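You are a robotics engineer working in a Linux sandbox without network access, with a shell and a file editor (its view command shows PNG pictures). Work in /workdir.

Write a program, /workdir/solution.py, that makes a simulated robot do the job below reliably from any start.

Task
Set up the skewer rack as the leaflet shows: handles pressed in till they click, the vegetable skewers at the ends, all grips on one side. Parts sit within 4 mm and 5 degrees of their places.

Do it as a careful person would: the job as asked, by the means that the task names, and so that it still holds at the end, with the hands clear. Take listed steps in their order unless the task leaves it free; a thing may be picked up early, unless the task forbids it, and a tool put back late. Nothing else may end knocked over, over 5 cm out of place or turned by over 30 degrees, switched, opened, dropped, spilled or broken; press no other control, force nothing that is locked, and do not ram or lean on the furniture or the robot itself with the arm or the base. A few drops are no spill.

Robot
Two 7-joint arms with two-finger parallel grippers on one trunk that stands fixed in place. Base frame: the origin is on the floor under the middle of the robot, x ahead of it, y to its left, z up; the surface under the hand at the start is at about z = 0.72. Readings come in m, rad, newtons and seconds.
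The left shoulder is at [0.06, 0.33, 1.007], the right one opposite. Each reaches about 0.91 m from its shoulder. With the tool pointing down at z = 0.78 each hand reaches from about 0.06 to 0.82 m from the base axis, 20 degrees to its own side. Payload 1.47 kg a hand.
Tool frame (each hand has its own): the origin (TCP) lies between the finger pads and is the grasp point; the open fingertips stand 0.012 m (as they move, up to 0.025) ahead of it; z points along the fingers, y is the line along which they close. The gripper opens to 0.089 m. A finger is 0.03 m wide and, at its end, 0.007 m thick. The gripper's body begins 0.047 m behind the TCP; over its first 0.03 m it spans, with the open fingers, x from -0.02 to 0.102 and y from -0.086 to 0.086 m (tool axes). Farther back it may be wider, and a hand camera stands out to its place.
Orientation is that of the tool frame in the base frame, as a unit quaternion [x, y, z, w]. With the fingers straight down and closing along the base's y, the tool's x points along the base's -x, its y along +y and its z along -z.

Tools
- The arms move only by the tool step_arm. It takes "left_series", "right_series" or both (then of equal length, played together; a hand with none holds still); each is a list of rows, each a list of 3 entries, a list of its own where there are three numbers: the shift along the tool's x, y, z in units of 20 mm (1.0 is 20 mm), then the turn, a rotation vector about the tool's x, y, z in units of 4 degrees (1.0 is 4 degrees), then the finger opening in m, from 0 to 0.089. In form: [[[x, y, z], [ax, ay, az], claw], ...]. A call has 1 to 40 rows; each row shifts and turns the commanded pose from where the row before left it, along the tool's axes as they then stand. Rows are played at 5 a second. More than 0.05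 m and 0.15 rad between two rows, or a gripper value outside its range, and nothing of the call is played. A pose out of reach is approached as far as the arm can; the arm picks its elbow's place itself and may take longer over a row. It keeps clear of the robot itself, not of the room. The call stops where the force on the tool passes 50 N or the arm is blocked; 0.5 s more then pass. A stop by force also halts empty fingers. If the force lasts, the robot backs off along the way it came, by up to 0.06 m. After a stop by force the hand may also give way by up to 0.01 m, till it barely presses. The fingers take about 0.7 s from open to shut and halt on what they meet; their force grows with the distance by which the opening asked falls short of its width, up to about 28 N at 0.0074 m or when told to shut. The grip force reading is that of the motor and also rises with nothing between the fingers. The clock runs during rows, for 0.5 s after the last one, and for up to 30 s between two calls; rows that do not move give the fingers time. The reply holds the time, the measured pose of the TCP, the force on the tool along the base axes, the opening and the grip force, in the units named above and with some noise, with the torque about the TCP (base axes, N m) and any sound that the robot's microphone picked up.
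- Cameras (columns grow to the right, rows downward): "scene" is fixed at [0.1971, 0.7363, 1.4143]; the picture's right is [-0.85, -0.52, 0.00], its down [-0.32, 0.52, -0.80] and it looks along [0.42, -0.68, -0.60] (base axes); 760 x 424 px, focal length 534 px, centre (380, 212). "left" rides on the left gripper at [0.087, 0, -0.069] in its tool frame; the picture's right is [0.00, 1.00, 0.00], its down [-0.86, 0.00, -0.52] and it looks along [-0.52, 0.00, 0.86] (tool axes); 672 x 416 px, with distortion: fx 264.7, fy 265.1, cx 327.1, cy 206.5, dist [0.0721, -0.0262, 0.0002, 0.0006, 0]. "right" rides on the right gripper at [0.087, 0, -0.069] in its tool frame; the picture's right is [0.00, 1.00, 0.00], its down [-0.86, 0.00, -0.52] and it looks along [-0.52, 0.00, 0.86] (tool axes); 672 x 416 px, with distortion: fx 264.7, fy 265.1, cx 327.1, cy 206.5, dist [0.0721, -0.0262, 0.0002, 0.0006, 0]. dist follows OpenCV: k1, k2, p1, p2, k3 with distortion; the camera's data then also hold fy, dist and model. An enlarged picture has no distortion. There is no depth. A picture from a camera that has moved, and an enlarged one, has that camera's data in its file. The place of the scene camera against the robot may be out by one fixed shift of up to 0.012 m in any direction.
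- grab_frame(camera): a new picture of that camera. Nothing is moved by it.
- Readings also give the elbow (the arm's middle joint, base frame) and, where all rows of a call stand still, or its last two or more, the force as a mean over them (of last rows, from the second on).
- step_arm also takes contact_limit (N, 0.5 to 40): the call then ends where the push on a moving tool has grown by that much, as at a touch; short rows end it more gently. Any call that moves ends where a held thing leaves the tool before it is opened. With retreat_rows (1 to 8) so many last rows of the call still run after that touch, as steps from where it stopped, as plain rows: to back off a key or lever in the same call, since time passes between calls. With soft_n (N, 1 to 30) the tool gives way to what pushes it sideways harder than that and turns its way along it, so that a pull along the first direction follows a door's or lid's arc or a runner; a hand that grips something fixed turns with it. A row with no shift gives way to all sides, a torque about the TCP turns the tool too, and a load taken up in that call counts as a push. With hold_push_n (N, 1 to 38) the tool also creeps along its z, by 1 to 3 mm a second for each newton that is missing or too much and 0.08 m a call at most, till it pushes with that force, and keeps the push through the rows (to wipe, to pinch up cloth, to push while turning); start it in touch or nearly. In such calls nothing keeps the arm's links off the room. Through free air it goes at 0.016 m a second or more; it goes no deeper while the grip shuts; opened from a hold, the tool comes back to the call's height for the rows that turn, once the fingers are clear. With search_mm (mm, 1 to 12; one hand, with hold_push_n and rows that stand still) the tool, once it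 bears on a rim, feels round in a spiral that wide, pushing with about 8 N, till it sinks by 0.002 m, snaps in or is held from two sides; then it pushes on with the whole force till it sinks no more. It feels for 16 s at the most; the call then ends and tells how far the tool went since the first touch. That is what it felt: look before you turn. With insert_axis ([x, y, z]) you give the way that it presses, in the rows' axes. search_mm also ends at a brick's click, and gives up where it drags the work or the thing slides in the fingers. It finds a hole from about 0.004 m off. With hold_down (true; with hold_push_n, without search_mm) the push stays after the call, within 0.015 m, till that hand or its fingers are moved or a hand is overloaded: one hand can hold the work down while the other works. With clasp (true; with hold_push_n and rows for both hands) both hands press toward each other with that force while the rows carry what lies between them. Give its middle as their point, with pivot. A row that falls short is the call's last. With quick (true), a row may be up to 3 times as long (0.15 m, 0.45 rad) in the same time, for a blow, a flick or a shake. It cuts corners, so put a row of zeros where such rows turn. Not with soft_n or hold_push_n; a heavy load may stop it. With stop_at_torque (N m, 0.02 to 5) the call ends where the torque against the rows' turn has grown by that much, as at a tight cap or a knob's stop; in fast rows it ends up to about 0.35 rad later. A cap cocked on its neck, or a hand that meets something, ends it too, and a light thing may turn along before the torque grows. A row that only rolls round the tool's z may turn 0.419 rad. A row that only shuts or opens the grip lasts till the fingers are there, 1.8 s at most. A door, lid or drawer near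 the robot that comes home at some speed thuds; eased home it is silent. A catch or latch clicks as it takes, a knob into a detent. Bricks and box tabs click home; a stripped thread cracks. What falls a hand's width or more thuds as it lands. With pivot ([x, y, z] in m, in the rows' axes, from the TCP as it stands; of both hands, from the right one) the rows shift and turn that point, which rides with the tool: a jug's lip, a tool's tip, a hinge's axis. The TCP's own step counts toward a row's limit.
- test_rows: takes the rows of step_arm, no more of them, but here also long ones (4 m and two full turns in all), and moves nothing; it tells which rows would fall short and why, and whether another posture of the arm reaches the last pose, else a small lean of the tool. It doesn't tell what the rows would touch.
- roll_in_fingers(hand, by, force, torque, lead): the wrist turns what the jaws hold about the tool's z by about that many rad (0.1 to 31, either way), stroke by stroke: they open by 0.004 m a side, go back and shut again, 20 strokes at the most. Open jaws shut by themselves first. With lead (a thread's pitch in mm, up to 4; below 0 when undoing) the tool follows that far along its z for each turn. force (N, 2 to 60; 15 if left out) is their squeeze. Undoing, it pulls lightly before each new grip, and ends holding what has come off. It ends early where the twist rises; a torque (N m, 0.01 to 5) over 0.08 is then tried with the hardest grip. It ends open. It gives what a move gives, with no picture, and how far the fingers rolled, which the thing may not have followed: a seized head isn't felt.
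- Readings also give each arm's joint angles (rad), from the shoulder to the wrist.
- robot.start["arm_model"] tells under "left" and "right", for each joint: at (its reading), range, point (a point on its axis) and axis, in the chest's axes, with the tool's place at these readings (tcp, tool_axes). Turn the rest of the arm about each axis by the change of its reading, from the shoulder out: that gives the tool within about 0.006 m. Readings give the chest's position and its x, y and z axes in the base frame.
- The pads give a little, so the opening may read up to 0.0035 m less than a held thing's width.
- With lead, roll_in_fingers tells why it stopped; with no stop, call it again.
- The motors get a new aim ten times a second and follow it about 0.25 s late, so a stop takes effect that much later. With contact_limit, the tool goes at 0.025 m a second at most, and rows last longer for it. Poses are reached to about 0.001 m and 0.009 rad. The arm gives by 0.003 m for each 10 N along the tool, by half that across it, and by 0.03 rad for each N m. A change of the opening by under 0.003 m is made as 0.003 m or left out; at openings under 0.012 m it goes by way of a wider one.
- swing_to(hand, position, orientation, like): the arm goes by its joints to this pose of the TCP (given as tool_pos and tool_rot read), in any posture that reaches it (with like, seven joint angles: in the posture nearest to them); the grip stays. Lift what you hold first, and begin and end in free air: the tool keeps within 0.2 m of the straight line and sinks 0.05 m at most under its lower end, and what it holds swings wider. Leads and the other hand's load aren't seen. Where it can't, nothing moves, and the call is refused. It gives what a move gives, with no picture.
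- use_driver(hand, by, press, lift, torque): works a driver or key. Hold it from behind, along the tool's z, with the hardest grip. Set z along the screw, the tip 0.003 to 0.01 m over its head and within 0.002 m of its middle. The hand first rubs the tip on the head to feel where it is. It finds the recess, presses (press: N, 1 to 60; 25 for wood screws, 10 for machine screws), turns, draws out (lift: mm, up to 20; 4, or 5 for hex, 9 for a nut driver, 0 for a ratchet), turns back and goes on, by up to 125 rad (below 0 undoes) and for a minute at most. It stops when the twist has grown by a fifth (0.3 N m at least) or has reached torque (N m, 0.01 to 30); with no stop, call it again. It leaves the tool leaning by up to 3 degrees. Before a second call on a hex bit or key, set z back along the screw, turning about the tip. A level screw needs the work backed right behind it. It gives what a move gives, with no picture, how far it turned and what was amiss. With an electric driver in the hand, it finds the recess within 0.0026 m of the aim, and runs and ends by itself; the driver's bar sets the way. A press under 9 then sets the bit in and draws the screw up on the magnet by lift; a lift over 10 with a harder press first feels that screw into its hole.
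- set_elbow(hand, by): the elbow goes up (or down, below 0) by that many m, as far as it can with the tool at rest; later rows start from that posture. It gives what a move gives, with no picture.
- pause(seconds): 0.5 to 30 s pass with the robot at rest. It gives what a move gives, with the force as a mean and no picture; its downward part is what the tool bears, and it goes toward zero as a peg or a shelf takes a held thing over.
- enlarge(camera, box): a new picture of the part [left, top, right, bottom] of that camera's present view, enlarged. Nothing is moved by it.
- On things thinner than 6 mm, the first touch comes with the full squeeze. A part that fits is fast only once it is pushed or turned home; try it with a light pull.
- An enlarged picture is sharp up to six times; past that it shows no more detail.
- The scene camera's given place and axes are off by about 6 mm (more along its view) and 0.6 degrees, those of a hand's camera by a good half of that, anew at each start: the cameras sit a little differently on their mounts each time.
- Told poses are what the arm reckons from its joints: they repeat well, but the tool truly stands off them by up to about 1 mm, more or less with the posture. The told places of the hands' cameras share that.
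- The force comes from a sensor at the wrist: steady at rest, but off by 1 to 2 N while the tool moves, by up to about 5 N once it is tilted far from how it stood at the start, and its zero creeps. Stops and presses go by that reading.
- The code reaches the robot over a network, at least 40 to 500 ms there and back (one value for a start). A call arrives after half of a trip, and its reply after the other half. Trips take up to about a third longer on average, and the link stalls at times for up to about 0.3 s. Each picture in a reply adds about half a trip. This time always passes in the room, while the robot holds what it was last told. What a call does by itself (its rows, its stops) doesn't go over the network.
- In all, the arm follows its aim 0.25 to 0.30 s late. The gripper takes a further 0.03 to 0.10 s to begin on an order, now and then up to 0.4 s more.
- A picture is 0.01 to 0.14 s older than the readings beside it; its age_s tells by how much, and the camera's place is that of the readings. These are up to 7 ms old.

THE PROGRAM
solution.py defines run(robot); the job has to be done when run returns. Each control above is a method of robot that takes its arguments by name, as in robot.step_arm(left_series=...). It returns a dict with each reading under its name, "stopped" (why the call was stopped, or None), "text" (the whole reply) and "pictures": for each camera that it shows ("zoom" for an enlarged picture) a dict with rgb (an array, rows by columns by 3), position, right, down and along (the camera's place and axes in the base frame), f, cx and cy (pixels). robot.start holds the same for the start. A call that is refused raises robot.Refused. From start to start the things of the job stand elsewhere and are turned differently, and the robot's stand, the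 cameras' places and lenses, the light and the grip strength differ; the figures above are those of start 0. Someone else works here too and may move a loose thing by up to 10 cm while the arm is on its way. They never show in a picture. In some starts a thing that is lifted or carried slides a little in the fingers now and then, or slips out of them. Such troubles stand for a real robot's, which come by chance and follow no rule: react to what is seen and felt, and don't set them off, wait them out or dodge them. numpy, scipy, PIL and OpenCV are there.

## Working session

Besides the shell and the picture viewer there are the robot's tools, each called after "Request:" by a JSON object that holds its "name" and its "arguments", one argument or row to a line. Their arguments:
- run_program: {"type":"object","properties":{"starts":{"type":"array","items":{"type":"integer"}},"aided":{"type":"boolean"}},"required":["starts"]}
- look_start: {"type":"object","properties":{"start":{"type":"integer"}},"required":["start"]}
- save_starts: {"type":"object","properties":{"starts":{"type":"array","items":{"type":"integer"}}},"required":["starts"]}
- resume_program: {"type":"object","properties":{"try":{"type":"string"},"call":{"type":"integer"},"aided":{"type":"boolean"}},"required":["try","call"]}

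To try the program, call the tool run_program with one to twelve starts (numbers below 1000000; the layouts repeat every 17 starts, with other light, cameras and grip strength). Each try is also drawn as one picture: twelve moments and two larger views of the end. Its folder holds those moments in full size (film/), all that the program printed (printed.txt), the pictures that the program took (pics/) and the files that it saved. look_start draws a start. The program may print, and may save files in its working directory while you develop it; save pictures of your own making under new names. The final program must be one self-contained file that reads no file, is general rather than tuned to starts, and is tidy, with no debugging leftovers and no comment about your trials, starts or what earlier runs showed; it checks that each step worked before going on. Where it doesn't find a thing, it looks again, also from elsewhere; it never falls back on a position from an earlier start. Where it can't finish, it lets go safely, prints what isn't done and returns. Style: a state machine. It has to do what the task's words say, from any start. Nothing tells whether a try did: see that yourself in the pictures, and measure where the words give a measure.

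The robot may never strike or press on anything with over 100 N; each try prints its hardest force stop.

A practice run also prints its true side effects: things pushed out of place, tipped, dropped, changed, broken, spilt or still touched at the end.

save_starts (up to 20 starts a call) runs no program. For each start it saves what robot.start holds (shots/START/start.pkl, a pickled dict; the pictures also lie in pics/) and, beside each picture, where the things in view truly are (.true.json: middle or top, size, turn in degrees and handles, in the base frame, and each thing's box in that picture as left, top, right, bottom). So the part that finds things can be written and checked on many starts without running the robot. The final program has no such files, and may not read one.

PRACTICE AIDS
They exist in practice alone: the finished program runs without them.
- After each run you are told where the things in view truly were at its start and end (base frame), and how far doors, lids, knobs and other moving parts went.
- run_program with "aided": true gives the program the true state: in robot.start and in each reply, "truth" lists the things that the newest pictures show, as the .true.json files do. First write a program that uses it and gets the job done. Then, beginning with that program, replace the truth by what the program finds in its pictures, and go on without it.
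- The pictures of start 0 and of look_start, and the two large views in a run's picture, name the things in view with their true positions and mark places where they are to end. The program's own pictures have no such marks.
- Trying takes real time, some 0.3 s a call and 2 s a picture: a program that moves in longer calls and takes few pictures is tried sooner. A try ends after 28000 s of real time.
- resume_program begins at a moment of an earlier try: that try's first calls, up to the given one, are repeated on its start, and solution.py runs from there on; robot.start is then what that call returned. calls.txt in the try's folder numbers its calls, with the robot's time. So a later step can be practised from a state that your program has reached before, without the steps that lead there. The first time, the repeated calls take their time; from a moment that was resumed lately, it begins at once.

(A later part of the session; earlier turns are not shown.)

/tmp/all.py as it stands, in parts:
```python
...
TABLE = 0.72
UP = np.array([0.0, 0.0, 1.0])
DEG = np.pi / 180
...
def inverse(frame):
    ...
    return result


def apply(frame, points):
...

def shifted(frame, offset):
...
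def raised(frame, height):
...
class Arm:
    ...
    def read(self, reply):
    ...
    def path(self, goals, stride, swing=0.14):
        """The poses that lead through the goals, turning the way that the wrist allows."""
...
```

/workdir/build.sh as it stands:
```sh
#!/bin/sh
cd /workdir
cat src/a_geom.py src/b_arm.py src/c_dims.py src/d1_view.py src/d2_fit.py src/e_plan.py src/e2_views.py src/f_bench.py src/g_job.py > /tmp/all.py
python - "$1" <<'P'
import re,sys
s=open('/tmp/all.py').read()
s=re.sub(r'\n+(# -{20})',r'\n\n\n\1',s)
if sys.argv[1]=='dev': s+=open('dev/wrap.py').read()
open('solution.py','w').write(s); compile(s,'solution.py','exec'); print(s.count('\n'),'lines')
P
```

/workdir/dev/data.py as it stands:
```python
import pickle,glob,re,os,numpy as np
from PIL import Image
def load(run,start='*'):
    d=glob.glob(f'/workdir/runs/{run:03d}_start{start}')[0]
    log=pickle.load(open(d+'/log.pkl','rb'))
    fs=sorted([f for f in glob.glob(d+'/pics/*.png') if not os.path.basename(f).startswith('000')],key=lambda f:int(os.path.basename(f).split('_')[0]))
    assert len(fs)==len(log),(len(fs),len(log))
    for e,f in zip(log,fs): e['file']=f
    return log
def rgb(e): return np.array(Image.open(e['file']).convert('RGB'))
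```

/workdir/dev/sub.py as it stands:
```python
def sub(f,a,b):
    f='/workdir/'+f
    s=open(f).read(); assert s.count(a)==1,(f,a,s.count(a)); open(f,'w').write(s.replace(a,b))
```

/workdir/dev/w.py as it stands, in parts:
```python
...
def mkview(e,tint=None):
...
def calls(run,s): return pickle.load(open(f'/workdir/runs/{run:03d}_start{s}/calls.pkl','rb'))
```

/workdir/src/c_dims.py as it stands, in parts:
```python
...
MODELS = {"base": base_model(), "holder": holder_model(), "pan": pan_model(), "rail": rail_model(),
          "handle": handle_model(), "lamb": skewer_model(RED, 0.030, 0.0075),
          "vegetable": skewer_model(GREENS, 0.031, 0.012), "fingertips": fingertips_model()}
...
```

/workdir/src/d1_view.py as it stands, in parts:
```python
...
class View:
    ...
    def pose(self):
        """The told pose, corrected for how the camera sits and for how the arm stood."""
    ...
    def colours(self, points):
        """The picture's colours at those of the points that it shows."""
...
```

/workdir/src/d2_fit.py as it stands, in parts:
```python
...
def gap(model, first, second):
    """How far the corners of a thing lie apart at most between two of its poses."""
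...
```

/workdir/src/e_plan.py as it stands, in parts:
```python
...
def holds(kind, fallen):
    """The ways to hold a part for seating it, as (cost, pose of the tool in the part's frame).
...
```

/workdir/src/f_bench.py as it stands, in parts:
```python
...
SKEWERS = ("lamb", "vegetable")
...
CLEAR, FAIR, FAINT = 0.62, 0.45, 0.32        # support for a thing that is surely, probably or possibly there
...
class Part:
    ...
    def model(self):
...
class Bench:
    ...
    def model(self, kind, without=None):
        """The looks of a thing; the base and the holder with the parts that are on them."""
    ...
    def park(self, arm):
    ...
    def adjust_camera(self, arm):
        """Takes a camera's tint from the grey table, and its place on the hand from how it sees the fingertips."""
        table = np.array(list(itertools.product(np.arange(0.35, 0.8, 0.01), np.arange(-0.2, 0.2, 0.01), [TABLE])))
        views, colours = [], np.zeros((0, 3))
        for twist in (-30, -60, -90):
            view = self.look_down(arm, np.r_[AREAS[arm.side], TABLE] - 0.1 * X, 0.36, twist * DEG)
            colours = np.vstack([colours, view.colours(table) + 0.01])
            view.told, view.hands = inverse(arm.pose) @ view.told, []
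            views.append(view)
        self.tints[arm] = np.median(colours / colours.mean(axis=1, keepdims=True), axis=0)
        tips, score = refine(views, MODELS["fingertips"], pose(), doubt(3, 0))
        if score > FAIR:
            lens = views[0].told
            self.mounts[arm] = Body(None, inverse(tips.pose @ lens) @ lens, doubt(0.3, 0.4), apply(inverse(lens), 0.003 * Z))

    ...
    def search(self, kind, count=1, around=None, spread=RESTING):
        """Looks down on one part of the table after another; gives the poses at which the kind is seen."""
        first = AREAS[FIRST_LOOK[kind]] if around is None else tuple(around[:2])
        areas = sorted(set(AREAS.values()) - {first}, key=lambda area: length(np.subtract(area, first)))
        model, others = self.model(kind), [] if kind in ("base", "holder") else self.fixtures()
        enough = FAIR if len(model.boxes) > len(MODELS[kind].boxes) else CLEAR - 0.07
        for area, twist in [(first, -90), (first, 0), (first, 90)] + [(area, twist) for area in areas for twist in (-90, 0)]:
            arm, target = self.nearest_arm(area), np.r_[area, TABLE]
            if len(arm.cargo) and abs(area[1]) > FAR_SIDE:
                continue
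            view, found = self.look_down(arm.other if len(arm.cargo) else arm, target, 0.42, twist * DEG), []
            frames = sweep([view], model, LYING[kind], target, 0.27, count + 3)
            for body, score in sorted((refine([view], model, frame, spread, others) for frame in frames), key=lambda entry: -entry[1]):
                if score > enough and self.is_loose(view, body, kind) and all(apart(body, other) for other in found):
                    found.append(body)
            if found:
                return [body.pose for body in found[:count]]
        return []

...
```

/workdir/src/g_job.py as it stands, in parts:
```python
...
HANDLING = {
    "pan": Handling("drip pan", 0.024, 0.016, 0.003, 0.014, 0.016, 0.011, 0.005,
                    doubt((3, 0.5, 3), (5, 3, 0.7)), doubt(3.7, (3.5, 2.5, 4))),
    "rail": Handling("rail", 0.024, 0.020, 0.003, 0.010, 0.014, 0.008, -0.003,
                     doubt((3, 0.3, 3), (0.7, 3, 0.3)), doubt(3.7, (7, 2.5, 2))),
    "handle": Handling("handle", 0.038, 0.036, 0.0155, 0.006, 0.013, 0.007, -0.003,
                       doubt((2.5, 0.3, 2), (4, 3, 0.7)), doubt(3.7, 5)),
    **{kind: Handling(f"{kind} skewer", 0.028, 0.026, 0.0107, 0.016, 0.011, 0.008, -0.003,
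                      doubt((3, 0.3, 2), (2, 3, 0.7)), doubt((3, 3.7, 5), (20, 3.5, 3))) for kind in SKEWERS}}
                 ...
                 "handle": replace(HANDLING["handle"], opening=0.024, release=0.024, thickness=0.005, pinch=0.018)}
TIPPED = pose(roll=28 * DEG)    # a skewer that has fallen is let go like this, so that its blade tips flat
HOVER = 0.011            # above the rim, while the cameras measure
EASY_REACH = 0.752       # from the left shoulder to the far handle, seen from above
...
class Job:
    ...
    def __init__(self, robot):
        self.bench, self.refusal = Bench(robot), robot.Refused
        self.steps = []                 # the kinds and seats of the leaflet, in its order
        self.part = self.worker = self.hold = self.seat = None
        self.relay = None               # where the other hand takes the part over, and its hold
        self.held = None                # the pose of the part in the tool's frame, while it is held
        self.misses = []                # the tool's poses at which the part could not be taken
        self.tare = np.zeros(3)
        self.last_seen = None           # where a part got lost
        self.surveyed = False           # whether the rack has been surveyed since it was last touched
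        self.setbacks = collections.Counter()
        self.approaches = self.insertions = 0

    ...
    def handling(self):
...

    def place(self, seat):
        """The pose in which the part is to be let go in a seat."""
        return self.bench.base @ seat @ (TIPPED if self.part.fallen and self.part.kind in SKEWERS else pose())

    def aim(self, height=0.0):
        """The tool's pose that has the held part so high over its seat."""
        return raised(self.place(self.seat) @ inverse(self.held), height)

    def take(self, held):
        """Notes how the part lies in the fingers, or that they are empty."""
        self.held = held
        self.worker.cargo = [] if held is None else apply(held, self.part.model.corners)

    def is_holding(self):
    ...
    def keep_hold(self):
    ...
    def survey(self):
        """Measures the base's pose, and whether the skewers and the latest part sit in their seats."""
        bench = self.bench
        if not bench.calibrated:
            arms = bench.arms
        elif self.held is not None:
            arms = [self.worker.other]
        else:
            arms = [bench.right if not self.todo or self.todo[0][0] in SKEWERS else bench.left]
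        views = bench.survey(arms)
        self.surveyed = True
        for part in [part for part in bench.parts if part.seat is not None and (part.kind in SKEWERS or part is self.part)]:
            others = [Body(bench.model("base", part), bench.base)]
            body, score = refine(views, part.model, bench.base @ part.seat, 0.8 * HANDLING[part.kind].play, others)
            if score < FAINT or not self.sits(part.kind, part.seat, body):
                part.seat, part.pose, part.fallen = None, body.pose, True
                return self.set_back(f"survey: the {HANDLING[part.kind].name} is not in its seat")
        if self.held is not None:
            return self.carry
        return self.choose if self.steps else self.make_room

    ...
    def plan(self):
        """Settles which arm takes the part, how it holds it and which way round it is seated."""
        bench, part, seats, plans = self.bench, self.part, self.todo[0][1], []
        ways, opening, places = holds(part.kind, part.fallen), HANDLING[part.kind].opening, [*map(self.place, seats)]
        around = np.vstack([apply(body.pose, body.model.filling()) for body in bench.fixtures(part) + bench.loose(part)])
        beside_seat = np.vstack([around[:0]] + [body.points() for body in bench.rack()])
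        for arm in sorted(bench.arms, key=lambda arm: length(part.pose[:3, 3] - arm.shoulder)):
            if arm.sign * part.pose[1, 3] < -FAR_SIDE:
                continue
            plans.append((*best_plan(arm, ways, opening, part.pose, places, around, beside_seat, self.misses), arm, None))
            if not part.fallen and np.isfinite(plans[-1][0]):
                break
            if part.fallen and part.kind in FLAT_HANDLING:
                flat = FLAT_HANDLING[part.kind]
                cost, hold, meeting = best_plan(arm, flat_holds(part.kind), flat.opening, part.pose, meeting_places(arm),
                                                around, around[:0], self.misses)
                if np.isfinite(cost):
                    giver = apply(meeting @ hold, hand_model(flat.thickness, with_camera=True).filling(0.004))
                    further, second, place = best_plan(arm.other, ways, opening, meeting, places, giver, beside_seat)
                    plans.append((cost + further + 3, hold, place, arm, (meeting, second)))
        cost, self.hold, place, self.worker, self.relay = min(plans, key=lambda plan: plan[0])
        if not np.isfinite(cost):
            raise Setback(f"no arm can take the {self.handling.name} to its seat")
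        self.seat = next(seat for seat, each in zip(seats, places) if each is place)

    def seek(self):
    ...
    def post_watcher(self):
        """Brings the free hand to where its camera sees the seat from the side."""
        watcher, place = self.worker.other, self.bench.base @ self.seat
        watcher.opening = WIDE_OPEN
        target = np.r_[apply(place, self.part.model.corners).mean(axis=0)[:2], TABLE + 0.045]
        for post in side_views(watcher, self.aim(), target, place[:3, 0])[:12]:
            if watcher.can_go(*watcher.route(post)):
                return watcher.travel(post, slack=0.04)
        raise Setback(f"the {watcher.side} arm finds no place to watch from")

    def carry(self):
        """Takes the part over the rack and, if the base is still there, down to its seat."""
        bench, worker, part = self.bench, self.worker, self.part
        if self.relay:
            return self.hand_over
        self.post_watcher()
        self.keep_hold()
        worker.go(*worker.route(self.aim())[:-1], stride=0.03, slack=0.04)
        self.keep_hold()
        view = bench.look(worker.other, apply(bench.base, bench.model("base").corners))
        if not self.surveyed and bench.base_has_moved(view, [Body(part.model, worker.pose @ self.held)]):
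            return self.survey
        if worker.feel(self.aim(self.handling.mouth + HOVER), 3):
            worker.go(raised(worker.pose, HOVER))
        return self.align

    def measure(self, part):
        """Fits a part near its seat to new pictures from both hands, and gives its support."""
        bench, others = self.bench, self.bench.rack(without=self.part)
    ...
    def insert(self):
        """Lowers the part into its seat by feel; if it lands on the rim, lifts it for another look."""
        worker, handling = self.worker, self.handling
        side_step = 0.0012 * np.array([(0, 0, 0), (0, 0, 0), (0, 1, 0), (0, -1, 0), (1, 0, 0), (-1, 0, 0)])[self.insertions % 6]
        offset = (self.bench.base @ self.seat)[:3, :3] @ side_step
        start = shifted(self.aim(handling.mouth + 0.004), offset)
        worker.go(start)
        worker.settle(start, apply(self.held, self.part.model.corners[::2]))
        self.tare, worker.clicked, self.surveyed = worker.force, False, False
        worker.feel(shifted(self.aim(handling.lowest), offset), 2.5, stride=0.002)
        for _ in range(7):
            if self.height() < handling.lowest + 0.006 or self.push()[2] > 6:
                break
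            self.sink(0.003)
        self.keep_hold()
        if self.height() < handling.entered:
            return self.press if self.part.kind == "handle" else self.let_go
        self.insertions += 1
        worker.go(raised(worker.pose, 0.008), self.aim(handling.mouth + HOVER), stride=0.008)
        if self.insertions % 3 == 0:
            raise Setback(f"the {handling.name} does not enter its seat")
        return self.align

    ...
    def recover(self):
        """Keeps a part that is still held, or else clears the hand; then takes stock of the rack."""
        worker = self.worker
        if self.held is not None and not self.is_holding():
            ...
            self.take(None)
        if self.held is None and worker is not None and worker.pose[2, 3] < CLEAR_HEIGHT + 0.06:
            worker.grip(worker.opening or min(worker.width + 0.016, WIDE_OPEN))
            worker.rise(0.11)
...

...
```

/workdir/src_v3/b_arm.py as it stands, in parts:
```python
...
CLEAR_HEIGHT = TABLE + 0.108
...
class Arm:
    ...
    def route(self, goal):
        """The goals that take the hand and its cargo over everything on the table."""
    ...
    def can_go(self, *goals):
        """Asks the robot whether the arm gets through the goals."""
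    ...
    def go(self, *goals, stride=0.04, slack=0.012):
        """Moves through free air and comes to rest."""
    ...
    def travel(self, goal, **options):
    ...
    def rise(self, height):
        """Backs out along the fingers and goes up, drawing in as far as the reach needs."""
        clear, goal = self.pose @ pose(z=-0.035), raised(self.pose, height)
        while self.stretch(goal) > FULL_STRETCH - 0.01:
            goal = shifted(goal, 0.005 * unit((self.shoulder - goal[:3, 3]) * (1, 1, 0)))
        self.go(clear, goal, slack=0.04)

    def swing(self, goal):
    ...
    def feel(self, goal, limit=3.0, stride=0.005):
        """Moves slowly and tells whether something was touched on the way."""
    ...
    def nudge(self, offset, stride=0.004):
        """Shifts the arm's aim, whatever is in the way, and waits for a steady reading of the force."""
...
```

View /workdir/v/a.png

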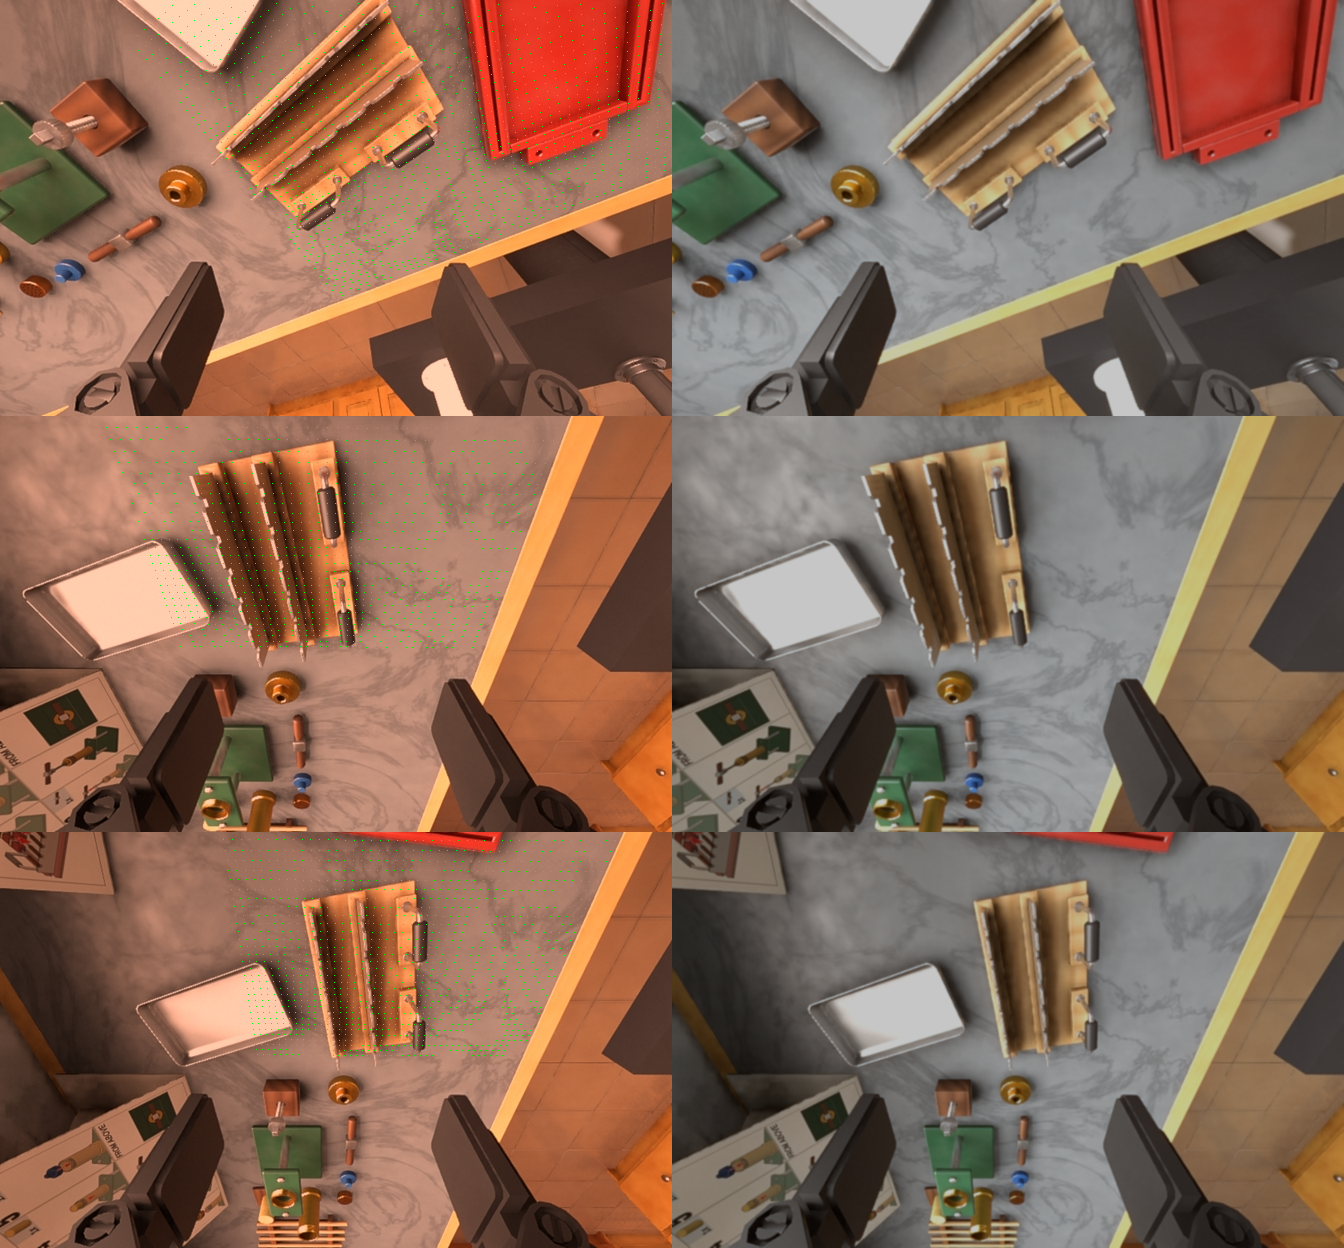

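```bash
cd /workdir; cat > /tmp/t.py <<'E'
import sys; sys.path.insert(0,'/workdir/dev')
from w import *
for W in (0.2,0.4):
  table = np.array(list(itertools.product(np.arange(0.35, 0.8, 0.01), np.arange(-W, W, 0.01), [TABLE])))
  for s in range(66,78):
    L=load(20,s); out=[]
    for side in ('left','right'):
        es=[e for e in L if e['tag']=='calibrate' and e['side']==side]
        c=np.vstack([mkview(e).colours(table)+0.01 for e in es]); r=c/c.mean(1,keepdims=True); t=np.median(r[r[:,0]<=np.median(r[:,0])],0)
        out.append((t*100,round(np.mean(np.abs(r-t).max(1)<0.06),2)))
    print(s,*out[0],'|',*out[1])
E
python /tmp/t.py
```

```text
66 [ 97.9 101.4 100.8] 0.81 | [ 97.5 100.9 101.7] 0.81
67 [ 95.9  99.4 104.7] 0.76 | [ 95. 101. 104.] 0.81
68 [ 96.6 101.9 101.5] 0.94 | [ 95.4 102.7 101.9] 0.82
69 [ 96.8 100.7 102.5] 0.58 | [ 94.5 101.2 104.3] 0.68
70 [ 94.3 101.3 104.3] 0.65 | [ 95.9 101.3 102.9] 0.85
71 [ 99.1  98.6 102.3] 0.69 | [ 97.5  99.7 102.8] 0.88
72 [100.8 102.7  96.5] 0.61 | [ 94.9 103.  102.1] 0.66
73 [100.8 102.1  97.1] 0.56 | [103.6 101.8  94.4] 0.54
74 [ 96.1 101.6 102.3] 0.84 | [ 99.6 101.9  98.6] 0.73
75 [127.4  93.4  79.2] 0.66 | [100.5  99.8  99.7] 0.78
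76 [ 97.1 102.4 100.5] 0.69 | [104.6 101.4  94. ] 0.61
77 [ 93.9 101.6 104.6] 0.86 | [ 96.5 101.5 102.1] 0.94
66 [ 98.2 101.3 100.5] 0.76 | [ 97.6 100.9 101.5] 0.69
67 [ 96.   99.3 104.6] 0.67 | [ 95.4 100.9 103.6] 0.63
68 [ 97.  101.8 101.2] 0.76 | [ 95.7 102.7 101.6] 0.65
69 [ 96.9 100.6 102.4] 0.63 | [ 94.7 101.2 104.1] 0.6
70 [ 95.5 101.3 103.3] 0.64 | [ 96.  101.3 102.7] 0.6
71 [100.8  98.5 100.9] 0.57 | [ 98.4  99.9 101.7] 0.64
72 [101.  102.7  96.3] 0.62 | [ 95.1 103.1 101.8] 0.58
73 [101.  101.9  97. ] 0.64 | [105.1 101.9  92.8] 0.63
74 [ 96.6 101.6 101.8] 0.69 | [101.5 101.8  96.7] 0.56
75 [126.9  93.5  79.5] 0.61 | [100.9  99.8  99.4] 0.73
76 [ 97.8 102.3  99.8] 0.59 | [106.7 101.3  91.9] 0.53
77 [ 94.1 101.5 104.4] 0.7 | [ 97.8 101.4 100.9] 0.72
```

```bash
cd /workdir; cat > /tmp/ed.py <<'E'
import sys; sys.path.insert(0,'/workdir/dev')
from sub import sub
sub('src/f_bench.py','np.arange(-0.2, 0.2, 0.01)','np.arange(-0.3, 0.3, 0.01)')
sub('src/f_bench.py','''        self.tints[arm] = np.median(colours / colours.mean(axis=1, keepdims=True), axis=0)
''','''        colours /= colours.mean(axis=1, keepdims=True)
        self.tints[arm] = np.median(colours[colours[:, 0] <= np.median(colours[:, 0])], axis=0)
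''')
sub('src/f_bench.py','''        """Takes a camera's tint from the grey table, and its place on the hand from how it sees the fingertips."""
''','''        """Takes a camera's place on the hand from how it sees the fingertips, and its tint from the grey table.

        What lies on the table is redder than that.
        """
''')
E
python /tmp/ed.py; cat /tmp/a.py; python /tmp/a.py 20 69 52 62; grep -n -B3 -A6 STOPPED runs/020_start69/out.txt | cut -c1-220; grep -h "search holder" runs/01[6-9]*/out.txt runs/020*/out.txt | sed 's/.*holder //; s/\] .*/]/' | python -c "
import sys
L=[sorted(eval(l),reverse=True) for l in sys.stdin]; print(len(L),sorted(round(l[0],2) for l in L))"
```

```text
import pickle,sys,numpy as np
def show(run,s,a,b,side='left'):
    C=pickle.load(open(f'/workdir/runs/{run:03d}_start{s}/calls.pkl','rb'))
    for i in range(a,b):
        n,k,r=C[i]
        if n!='step_arm' or side+'_series' not in k: continue
        print(i+1,len(k[side+'_series']),r[side+'_tool_pos'],'F',r.get(side+'_mean force',r[side+'_wrist_force']),'T',r[side+'_ft_torque'],'w',r[side+'_width'],(r['stopped'] or '')[:40],r.get('heard') or '')
if __name__=='__main__': show(*map(int,sys.argv[1:5]),*sys.argv[5:])
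53 2 [0.4697, 0.0323, 0.785] F [-0.1, -0.3, -1.3] T [0.13, 0.09, 0.03] w 0.0033  
54 2 [0.4706, 0.0331, 0.7845] F [0.0, -0.2, -1.4] T [0.14, 0.08, 0.01] w 0.0033  
55 2 [0.4703, 0.0317, 0.7852] F [-0.1, -0.5, -1.4] T [0.17, 0.08, 0.04] w 0.0033  
56 2 [0.4702, 0.032, 0.7845] F [-0.2, -0.3, -1.4] T [0.13, 0.07, 0.02] w 0.0033  
57 9 [0.4697, 0.0324, 0.7712] F [-0.1, -0.2, -1.1] T [0.12, 0.1, 0.01] w 0.0033 stopped in row 9 (left hand): the force  
58 1 [0.4705, 0.0322, 0.7721] F [-0.4, -0.1, 1.59] T [0.04, 0.04, 0.02] w 0.0159 stopped in row 1 (left hand): the force  
59 4 [0.4696, 0.0321, 0.8822] F [-0.1, 0.0, 0.5] T [0.01, 0.02, 0.0] w 0.0159  
62 14 [0.4995, 0.2634, 0.8931] F [-0.1, 0.0, 0.4] T [0.0, -0.02, 0.01] w 0.024  
24-    #20 measure 0.75 moved [-0.1 -0.4  0.  -0.1 -0.   0.1] err [ 0.1 -1.3 -0.9] yaw 0.0 tilt 0.3/0 | base err [ 0.4 -0.1  0. ] yaw -0.1 
25-  insert t=94 call 52 
26-     height 6.5 push [0.1 0.1 0.3] -> let_go
27:      STOPPED stopped in row 1 (left hand): the force on the tool passed its limit at 50 N (the readings are from after the stop); the commanded pose is now the measured one t 103.0 call 58 [[0.4705, 0.0322, 0.7721]]
28-    #22 measure 0.87 moved [-0.4  1.2  1.8  1.3  0.2  0.3] err [-0.3 -0.   1.8] yaw 0.2 tilt 1.3/0 | base err [ 0.4 -0.1  0. ] yaw -0.1 
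29-approach t=104 call 61 rail
30-    #24 track holder [0.55, 0.57, 0.21, 0.24] err [-0.7 -0.1  0.4] yaw -0.2 tilt 0.1/0
31-    #25 track holder [0.65] err [-0.5  0.1  0.4] yaw -0.2 tilt 0.1/0
32-     left hold pitch/roll [0. 0.] err [-0.9  0.   0.1] yaw -0.2 tilt 0.0/0
33-  grasp t=112 call 65 
44 [0.25, 0.37, 0.38, 0.38, 0.39, 0.39, 0.4, 0.41, 0.42, 0.5, 0.53, 0.54, 0.54, 0.56, 0.57, 0.57, 0.6, 0.6, 0.62, 0.63, 0.63, 0.63, 0.63, 0.63, 0.64, 0.64, 0.64, 0.64, 0.64, 0.65, 0.65, 0.65, 0.66, 0.66, 0.66, 0.67, 0.67, 0.67, 0.67, 0.67, 0.68, 0.68, 0.68, 0.69]
```

```bash
cd /workdir; python - <<'E'
import glob,re,collections
D=collections.defaultdict(list);F=collections.defaultdict(list)
for f in glob.glob('runs/01[7-9]*/out.txt')+glob.glob('runs/020*/out.txt'):
    n=0
    for l in open(f):
        if '-> let_go' in l: n+=1
        m=re.search(r'search base (\[.*?\])',l)
        if m:
            s=sorted(eval(m[1]),reverse=True); D[n].append(s[0]); F[n]+= [x for x in s if x<s[0]-0.06][:1]
for n in sorted(D): print(n,len(D[n]),sorted(D[n])[:6],'rivals',sorted(F[n])[-5:])
E
```

```text
0 51 [0.63, 0.64, 0.64, 0.64, 0.64, 0.66] rivals [0.52, 0.53, 0.58, 0.6, 0.61]
1 31 [0.37, 0.38, 0.38, 0.38, 0.38, 0.39] rivals [0.61, 0.64, 0.65, 0.67, 0.69]
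2 16 [0.67, 0.67, 0.67, 0.68, 0.68, 0.68] rivals [0.42, 0.42, 0.43, 0.54, 0.55]
3 57 [0.46, 0.46, 0.46, 0.46, 0.47, 0.47] rivals [0.47, 0.48, 0.49, 0.52, 0.53]
4 11 [0.61, 0.61, 0.62, 0.62, 0.62, 0.64] rivals [0.54, 0.55, 0.56, 0.57, 0.61]
5 11 [0.6, 0.61, 0.61, 0.62, 0.63, 0.63] rivals [0.45, 0.53, 0.54, 0.55, 0.57]
9 5 [0.48, 0.5, 0.52, 0.52, 0.56] rivals [0.3, 0.42, 0.43, 0.47]
10 29 [0.44, 0.44, 0.44, 0.44, 0.45, 0.46] rivals [0.43, 0.43, 0.44, 0.44, 0.45]
11 13 [0.46, 0.46, 0.47, 0.47, 0.47, 0.47] rivals [0.4, 0.4, 0.41, 0.42, 0.45]
```

```bash
cd /workdir; python - <<'E'
import glob,re,collections,pickle
out=[]
for d in sorted(glob.glob('runs/01[6-9]*')+glob.glob('runs/020*')):
    try: L=open(d+'/out.txt').read().split('\n'); C=pickle.load(open(d+'/calls.pkl','rb'))
    except Exception: continue
    kind=None
    for i,l in enumerate(L):
        if l.startswith('approach t'): kind=l.split()[-1]
        if kind=='pan' and l.startswith('  insert'):
            c=int(l.split()[3]); f=[x for x in C[c:c+8] if 'contact_limit' in x[1]]
            m=re.search(r'height ([\d.-]+) push \[(.*)\]',L[i+1])
            if m and f: out.append(m[1]+('*' if f[0][2]['stopped'] else '')+'/'+m[2].split()[-1])
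print(len(out),' '.join(sorted(out,key=lambda s:float(s.split('/')[0].strip('*')))))
E
```

```text
34 4.4/0.2 4.5/0.4 4.6/1.8 4.7/-0.4 4.7/0. 4.9/0. 5.0/0.4 5.0/0.2 5.1/1. 5.1/0. 5.1/1. 5.1/0.4 5.2/0. 5.2/0. 5.2/0.3 5.2/0. 5.2/0. 5.3/-0.2 5.3/0. 5.4/0.1 5.4/0. 5.5/0.1 5.5/0.2 5.8/1.4 5.8*/0.4 5.8/-0.2 6.2/2.2 6.5*/0.3 6.6*/1.9 6.6*/0.8 6.6*/-0.2 6.7*/0.5 7.0*/1.9 7.6*/2.
```

```bash
cd /workdir; grep -E "search base \[0.3[6-9]" runs/01[7-9]*/out.txt runs/020*/out.txt | cut -c1-170 | head -5; grep -E "search base \[0.4[0-7]" runs/01[7-9]*/out.txt runs/020*/out.txt | awk '{print $1}' | uniq -c
```

```text
runs/019_start61/out.txt:    #70 search base [0.38, 0.25, 0.27, 0.29, 0.25, 0.26, 0.28, 0.25, 0.25, 0.27, 0.34, 0.29, 0.37, 0.25, 0.24, 0.28, 0.26, 0.24, 0.22, 0.24] NONE
runs/019_start61/out.txt:    #75 search base [0.38, 0.27, 0.2, 0.27, 0.24, 0.24, 0.29, 0.26, 0.24, 0.27, 0.34, 0.21, 0.26, 0.36, 0.23, 0.26, 0.26, 0.23, 0.24, 0.24] NONE
runs/019_start61/out.txt:    #80 search base [0.39, 0.27, 0.26, 0.25, 0.23, 0.25, 0.34, 0.28, 0.24, 0.34, 0.26, 0.28, 0.26, 0.32, 0.2, 0.24, 0.26, 0.23, 0.24, 0.24] NONE
runs/019_start61/out.txt:    #85 search base [0.38, 0.27, 0.22, 0.25, 0.24, 0.21, 0.35, 0.28, 0.26, 0.28, 0.35, 0.29, 0.36, 0.26, 0.27, 0.24, 0.26, 0.23, 0.21, 0.25] NONE
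runs/019_start61/out.txt:    #90 search base [0.39, 0.27, 0.25, 0.3, 0.24, 0.23, 0.28, 0.35, 0.26, 0.34, 0.28, 0.19, 0.37, 0.26, 0.21, 0.31, 0.27, 0.23, 0.24, 0.22] NONE
      8 runs/018_start54/out.txt:
      9 runs/018_start59/out.txt:
      1 runs/020_start66/out.txt:
     10 runs/020_start67/out.txt:
      1 runs/020_start69/out.txt:
      1 runs/020_start70/out.txt:
     11 runs/020_start71/out.txt:
      1 runs/020_start73/out.txt:
      6 runs/020_start74/out.txt:
```

```bash
cd /workdir; cat > /tmp/ed.py <<'E'
import sys; sys.path.insert(0,'/workdir/dev')
from sub import sub
sub('src/f_bench.py','''        enough = FAIR if len(model.boxes) > len(MODELS[kind].boxes) else CLEAR - 0.07
''','''        loaded = len(model.boxes) > len(MODELS[kind].boxes)
        enough = FAINT + 0.04 if around is not None else FAIR if loaded else CLEAR - 0.07
''')
sub('src/b_arm.py','''        """Backs out along the fingers and goes up, drawing in as far as the reach needs."""
        clear, goal = self.pose @ pose(z=-0.035), raised(self.pose, height)
''','''        """Backs out slowly along the fingers and goes up, drawing in as far as the reach needs."""
        clear, goal = self.pose @ pose(z=-0.03), raised(self.pose, height)
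''')
sub('src/b_arm.py','''        self.go(clear, goal, slack=0.04)
''','''        self.go(clear, stride=0.008, slack=0.04)
        self.go(goal, slack=0.04)
''')
sub('src/g_job.py','0.028, 0.026, 0.0107','0.028, 0.023, 0.0107')
sub('src/g_job.py','''TIPPED = pose(roll=28 * DEG)    # a skewer that has fallen is let go like this, so that its blade tips flat
HOVER =''','''TIPPED = 28 * DEG        # a skewer that has fallen is let go at this roll, so that its blade tips flat
SAG = 22 * DEG           # how far a skewer may sink in the fingers on its way
STANDBY = 0.09           # how high over its post the watching hand waits for a skewer to pass
HOVER =''')
sub('src/g_job.py','''        self.part = self.worker = self.hold = self.seat = None
''','''        self.part = self.worker = self.hold = self.seat = None
        self.tip = 0.0                  # the roll at which the part is to be let go
''')
sub('src/g_job.py','''    def place(self, seat):
        """The pose in which the part is to be let go in a seat."""
        return self.bench.base @ seat @ (TIPPED if self.part.fallen and self.part.kind in SKEWERS else pose())

''','')
sub('src/g_job.py','raised(self.place(self.seat) @ inverse(self.held), height)','raised(self.bench.base @ self.seat @ pose(roll=self.tip) @ inverse(self.held), height)')
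sub('src/g_job.py','''        self.held = held
        self.worker.cargo = [] if held is None else apply(held, self.part.model.corners)
''','''        self.held, self.worker.cargo = held, []
        if held is not None:
            sags = (0, SAG, -SAG) if self.part.kind in SKEWERS else (0,)
            self.worker.cargo = np.vstack([apply(held @ pose(pitch=sag), self.part.model.corners) for sag in sags])
''')
sub('src/g_job.py','''        ways, opening, places = holds(part.kind, part.fallen), HANDLING[part.kind].opening, [*map(self.place, seats)]
''','''        ways, opening = holds(part.kind, part.fallen), HANDLING[part.kind].opening
        rolled = part.fallen and part.kind in SKEWERS and gap(part.model, part.pose, bench.base @ seats[0]) > 0.025
        endings = list(itertools.product(seats, (TIPPED, -TIPPED) if rolled else (0.0,)))
        places = [bench.base @ seat @ pose(roll=tip) for seat, tip in endings]
''')
sub('src/g_job.py','''        self.seat = next(seat for seat, each in zip(seats, places) if each is place)
''','''        self.seat, self.tip = next(ending for ending, each in zip(endings, places) if each is place)
''')
sub('src/g_job.py','''        """Brings the free hand to where its camera sees the seat from the side."""
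''','''        """Brings the free hand over the post from which its camera sees the seat from the side; gives that post."""
''')
sub('src/g_job.py','''            if watcher.can_go(*watcher.route(post)):
                return watcher.travel(post, slack=0.04)
''','''            standby = raised(post, STANDBY * (self.part.kind in SKEWERS))
            if watcher.can_go(*watcher.route(standby), post):
                watcher.travel(standby, slack=0.04)
                return post
''')
sub('src/g_job.py','''        self.post_watcher()
        self.keep_hold()
''','''        post = self.post_watcher()
        self.keep_hold()
''')
sub('src/g_job.py','''            worker.go(raised(worker.pose, HOVER))
        return self.align
''','''            worker.go(raised(worker.pose, HOVER))
        if part.kind in SKEWERS:
            worker.other.go(post, slack=0.04)
        return self.align
''')
sub('src/g_job.py','''        worker.feel(shifted(self.aim(handling.lowest), offset), 2.5, stride=0.002)
''','''        if worker.feel(shifted(self.aim(handling.lowest), offset), 2.5, stride=0.002) and self.part.kind == "pan":
            worker.nudge(0.0015 * UP)    # so that the outer finger does not scrape on the base
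''')
sub('src/g_job.py','''        if self.held is None and worker is not None and worker.pose[2, 3] < CLEAR_HEIGHT + 0.06:
''','''        if self.held is not None:
            self.bench.park(worker.other)
        elif worker is not None and worker.pose[2, 3] < CLEAR_HEIGHT + 0.06:
''')
E
python /tmp/ed.py; grep -n "self.place\|\.place(" src/*.py dev/wrap.py dev/inj_drop.py; cat dev/inj_drop.py
```

```text
# ---- drop injection
import random as _rnd
_DROPS=__DROPS__
def _inject(job,tap):
    rng=_rnd.Random(int(tap.start['left_tool_pos'][0]*1e4+tap.start['right_tool_pos'][1]*1e4)+__SEED__)
    carry0=Job.carry; done=[]
    def carry(self):
        part=self.part
        if part.kind not in _DROPS or part in done or sum(p.kind==part.kind for p in done)>=_DROPS[part.kind]: return carry0(self)
        done.append(part); self.now='carry'; w=self.worker
        self.post_watcher()
        rows=w.rows(w.route(self.aim())[:-1],0.03); n=len(rows); u=rng.uniform(*__RANGE__)
        if u<0.85:
            k=max(1,int(n*u/0.85)); rows=rows[:k+2]
            for r in rows[k:]: r[2]=self.handling.thickness+0.012
            w.opening=self.handling.thickness+0.012; w.play(rows)
        else:
            w.play(rows); w.go(self.aim(self.handling.mouth+HOVER)); w.grip(self.handling.thickness+0.012)
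        tap.pause(seconds=1.0)
        raise Setback('INJECTED u %.2f'%u)
    Job.carry=carry
    if __STOP__:
        choose0=Job.choose
        def choose(self):
            return self.finish if self.todo and self.todo[0][0]==__STOP__ else choose0(self)
        Job.choose=choose
```

```bash
cd /workdir; cat > /tmp/ed.py <<'E'
import sys; sys.path.insert(0,'/workdir/dev')
from sub import sub
sub('src/g_job.py','(0, SAG, -SAG)','(0, SAG)')
E
python /tmp/ed.py; ./build.sh dev
```

```text
1903 lines
```

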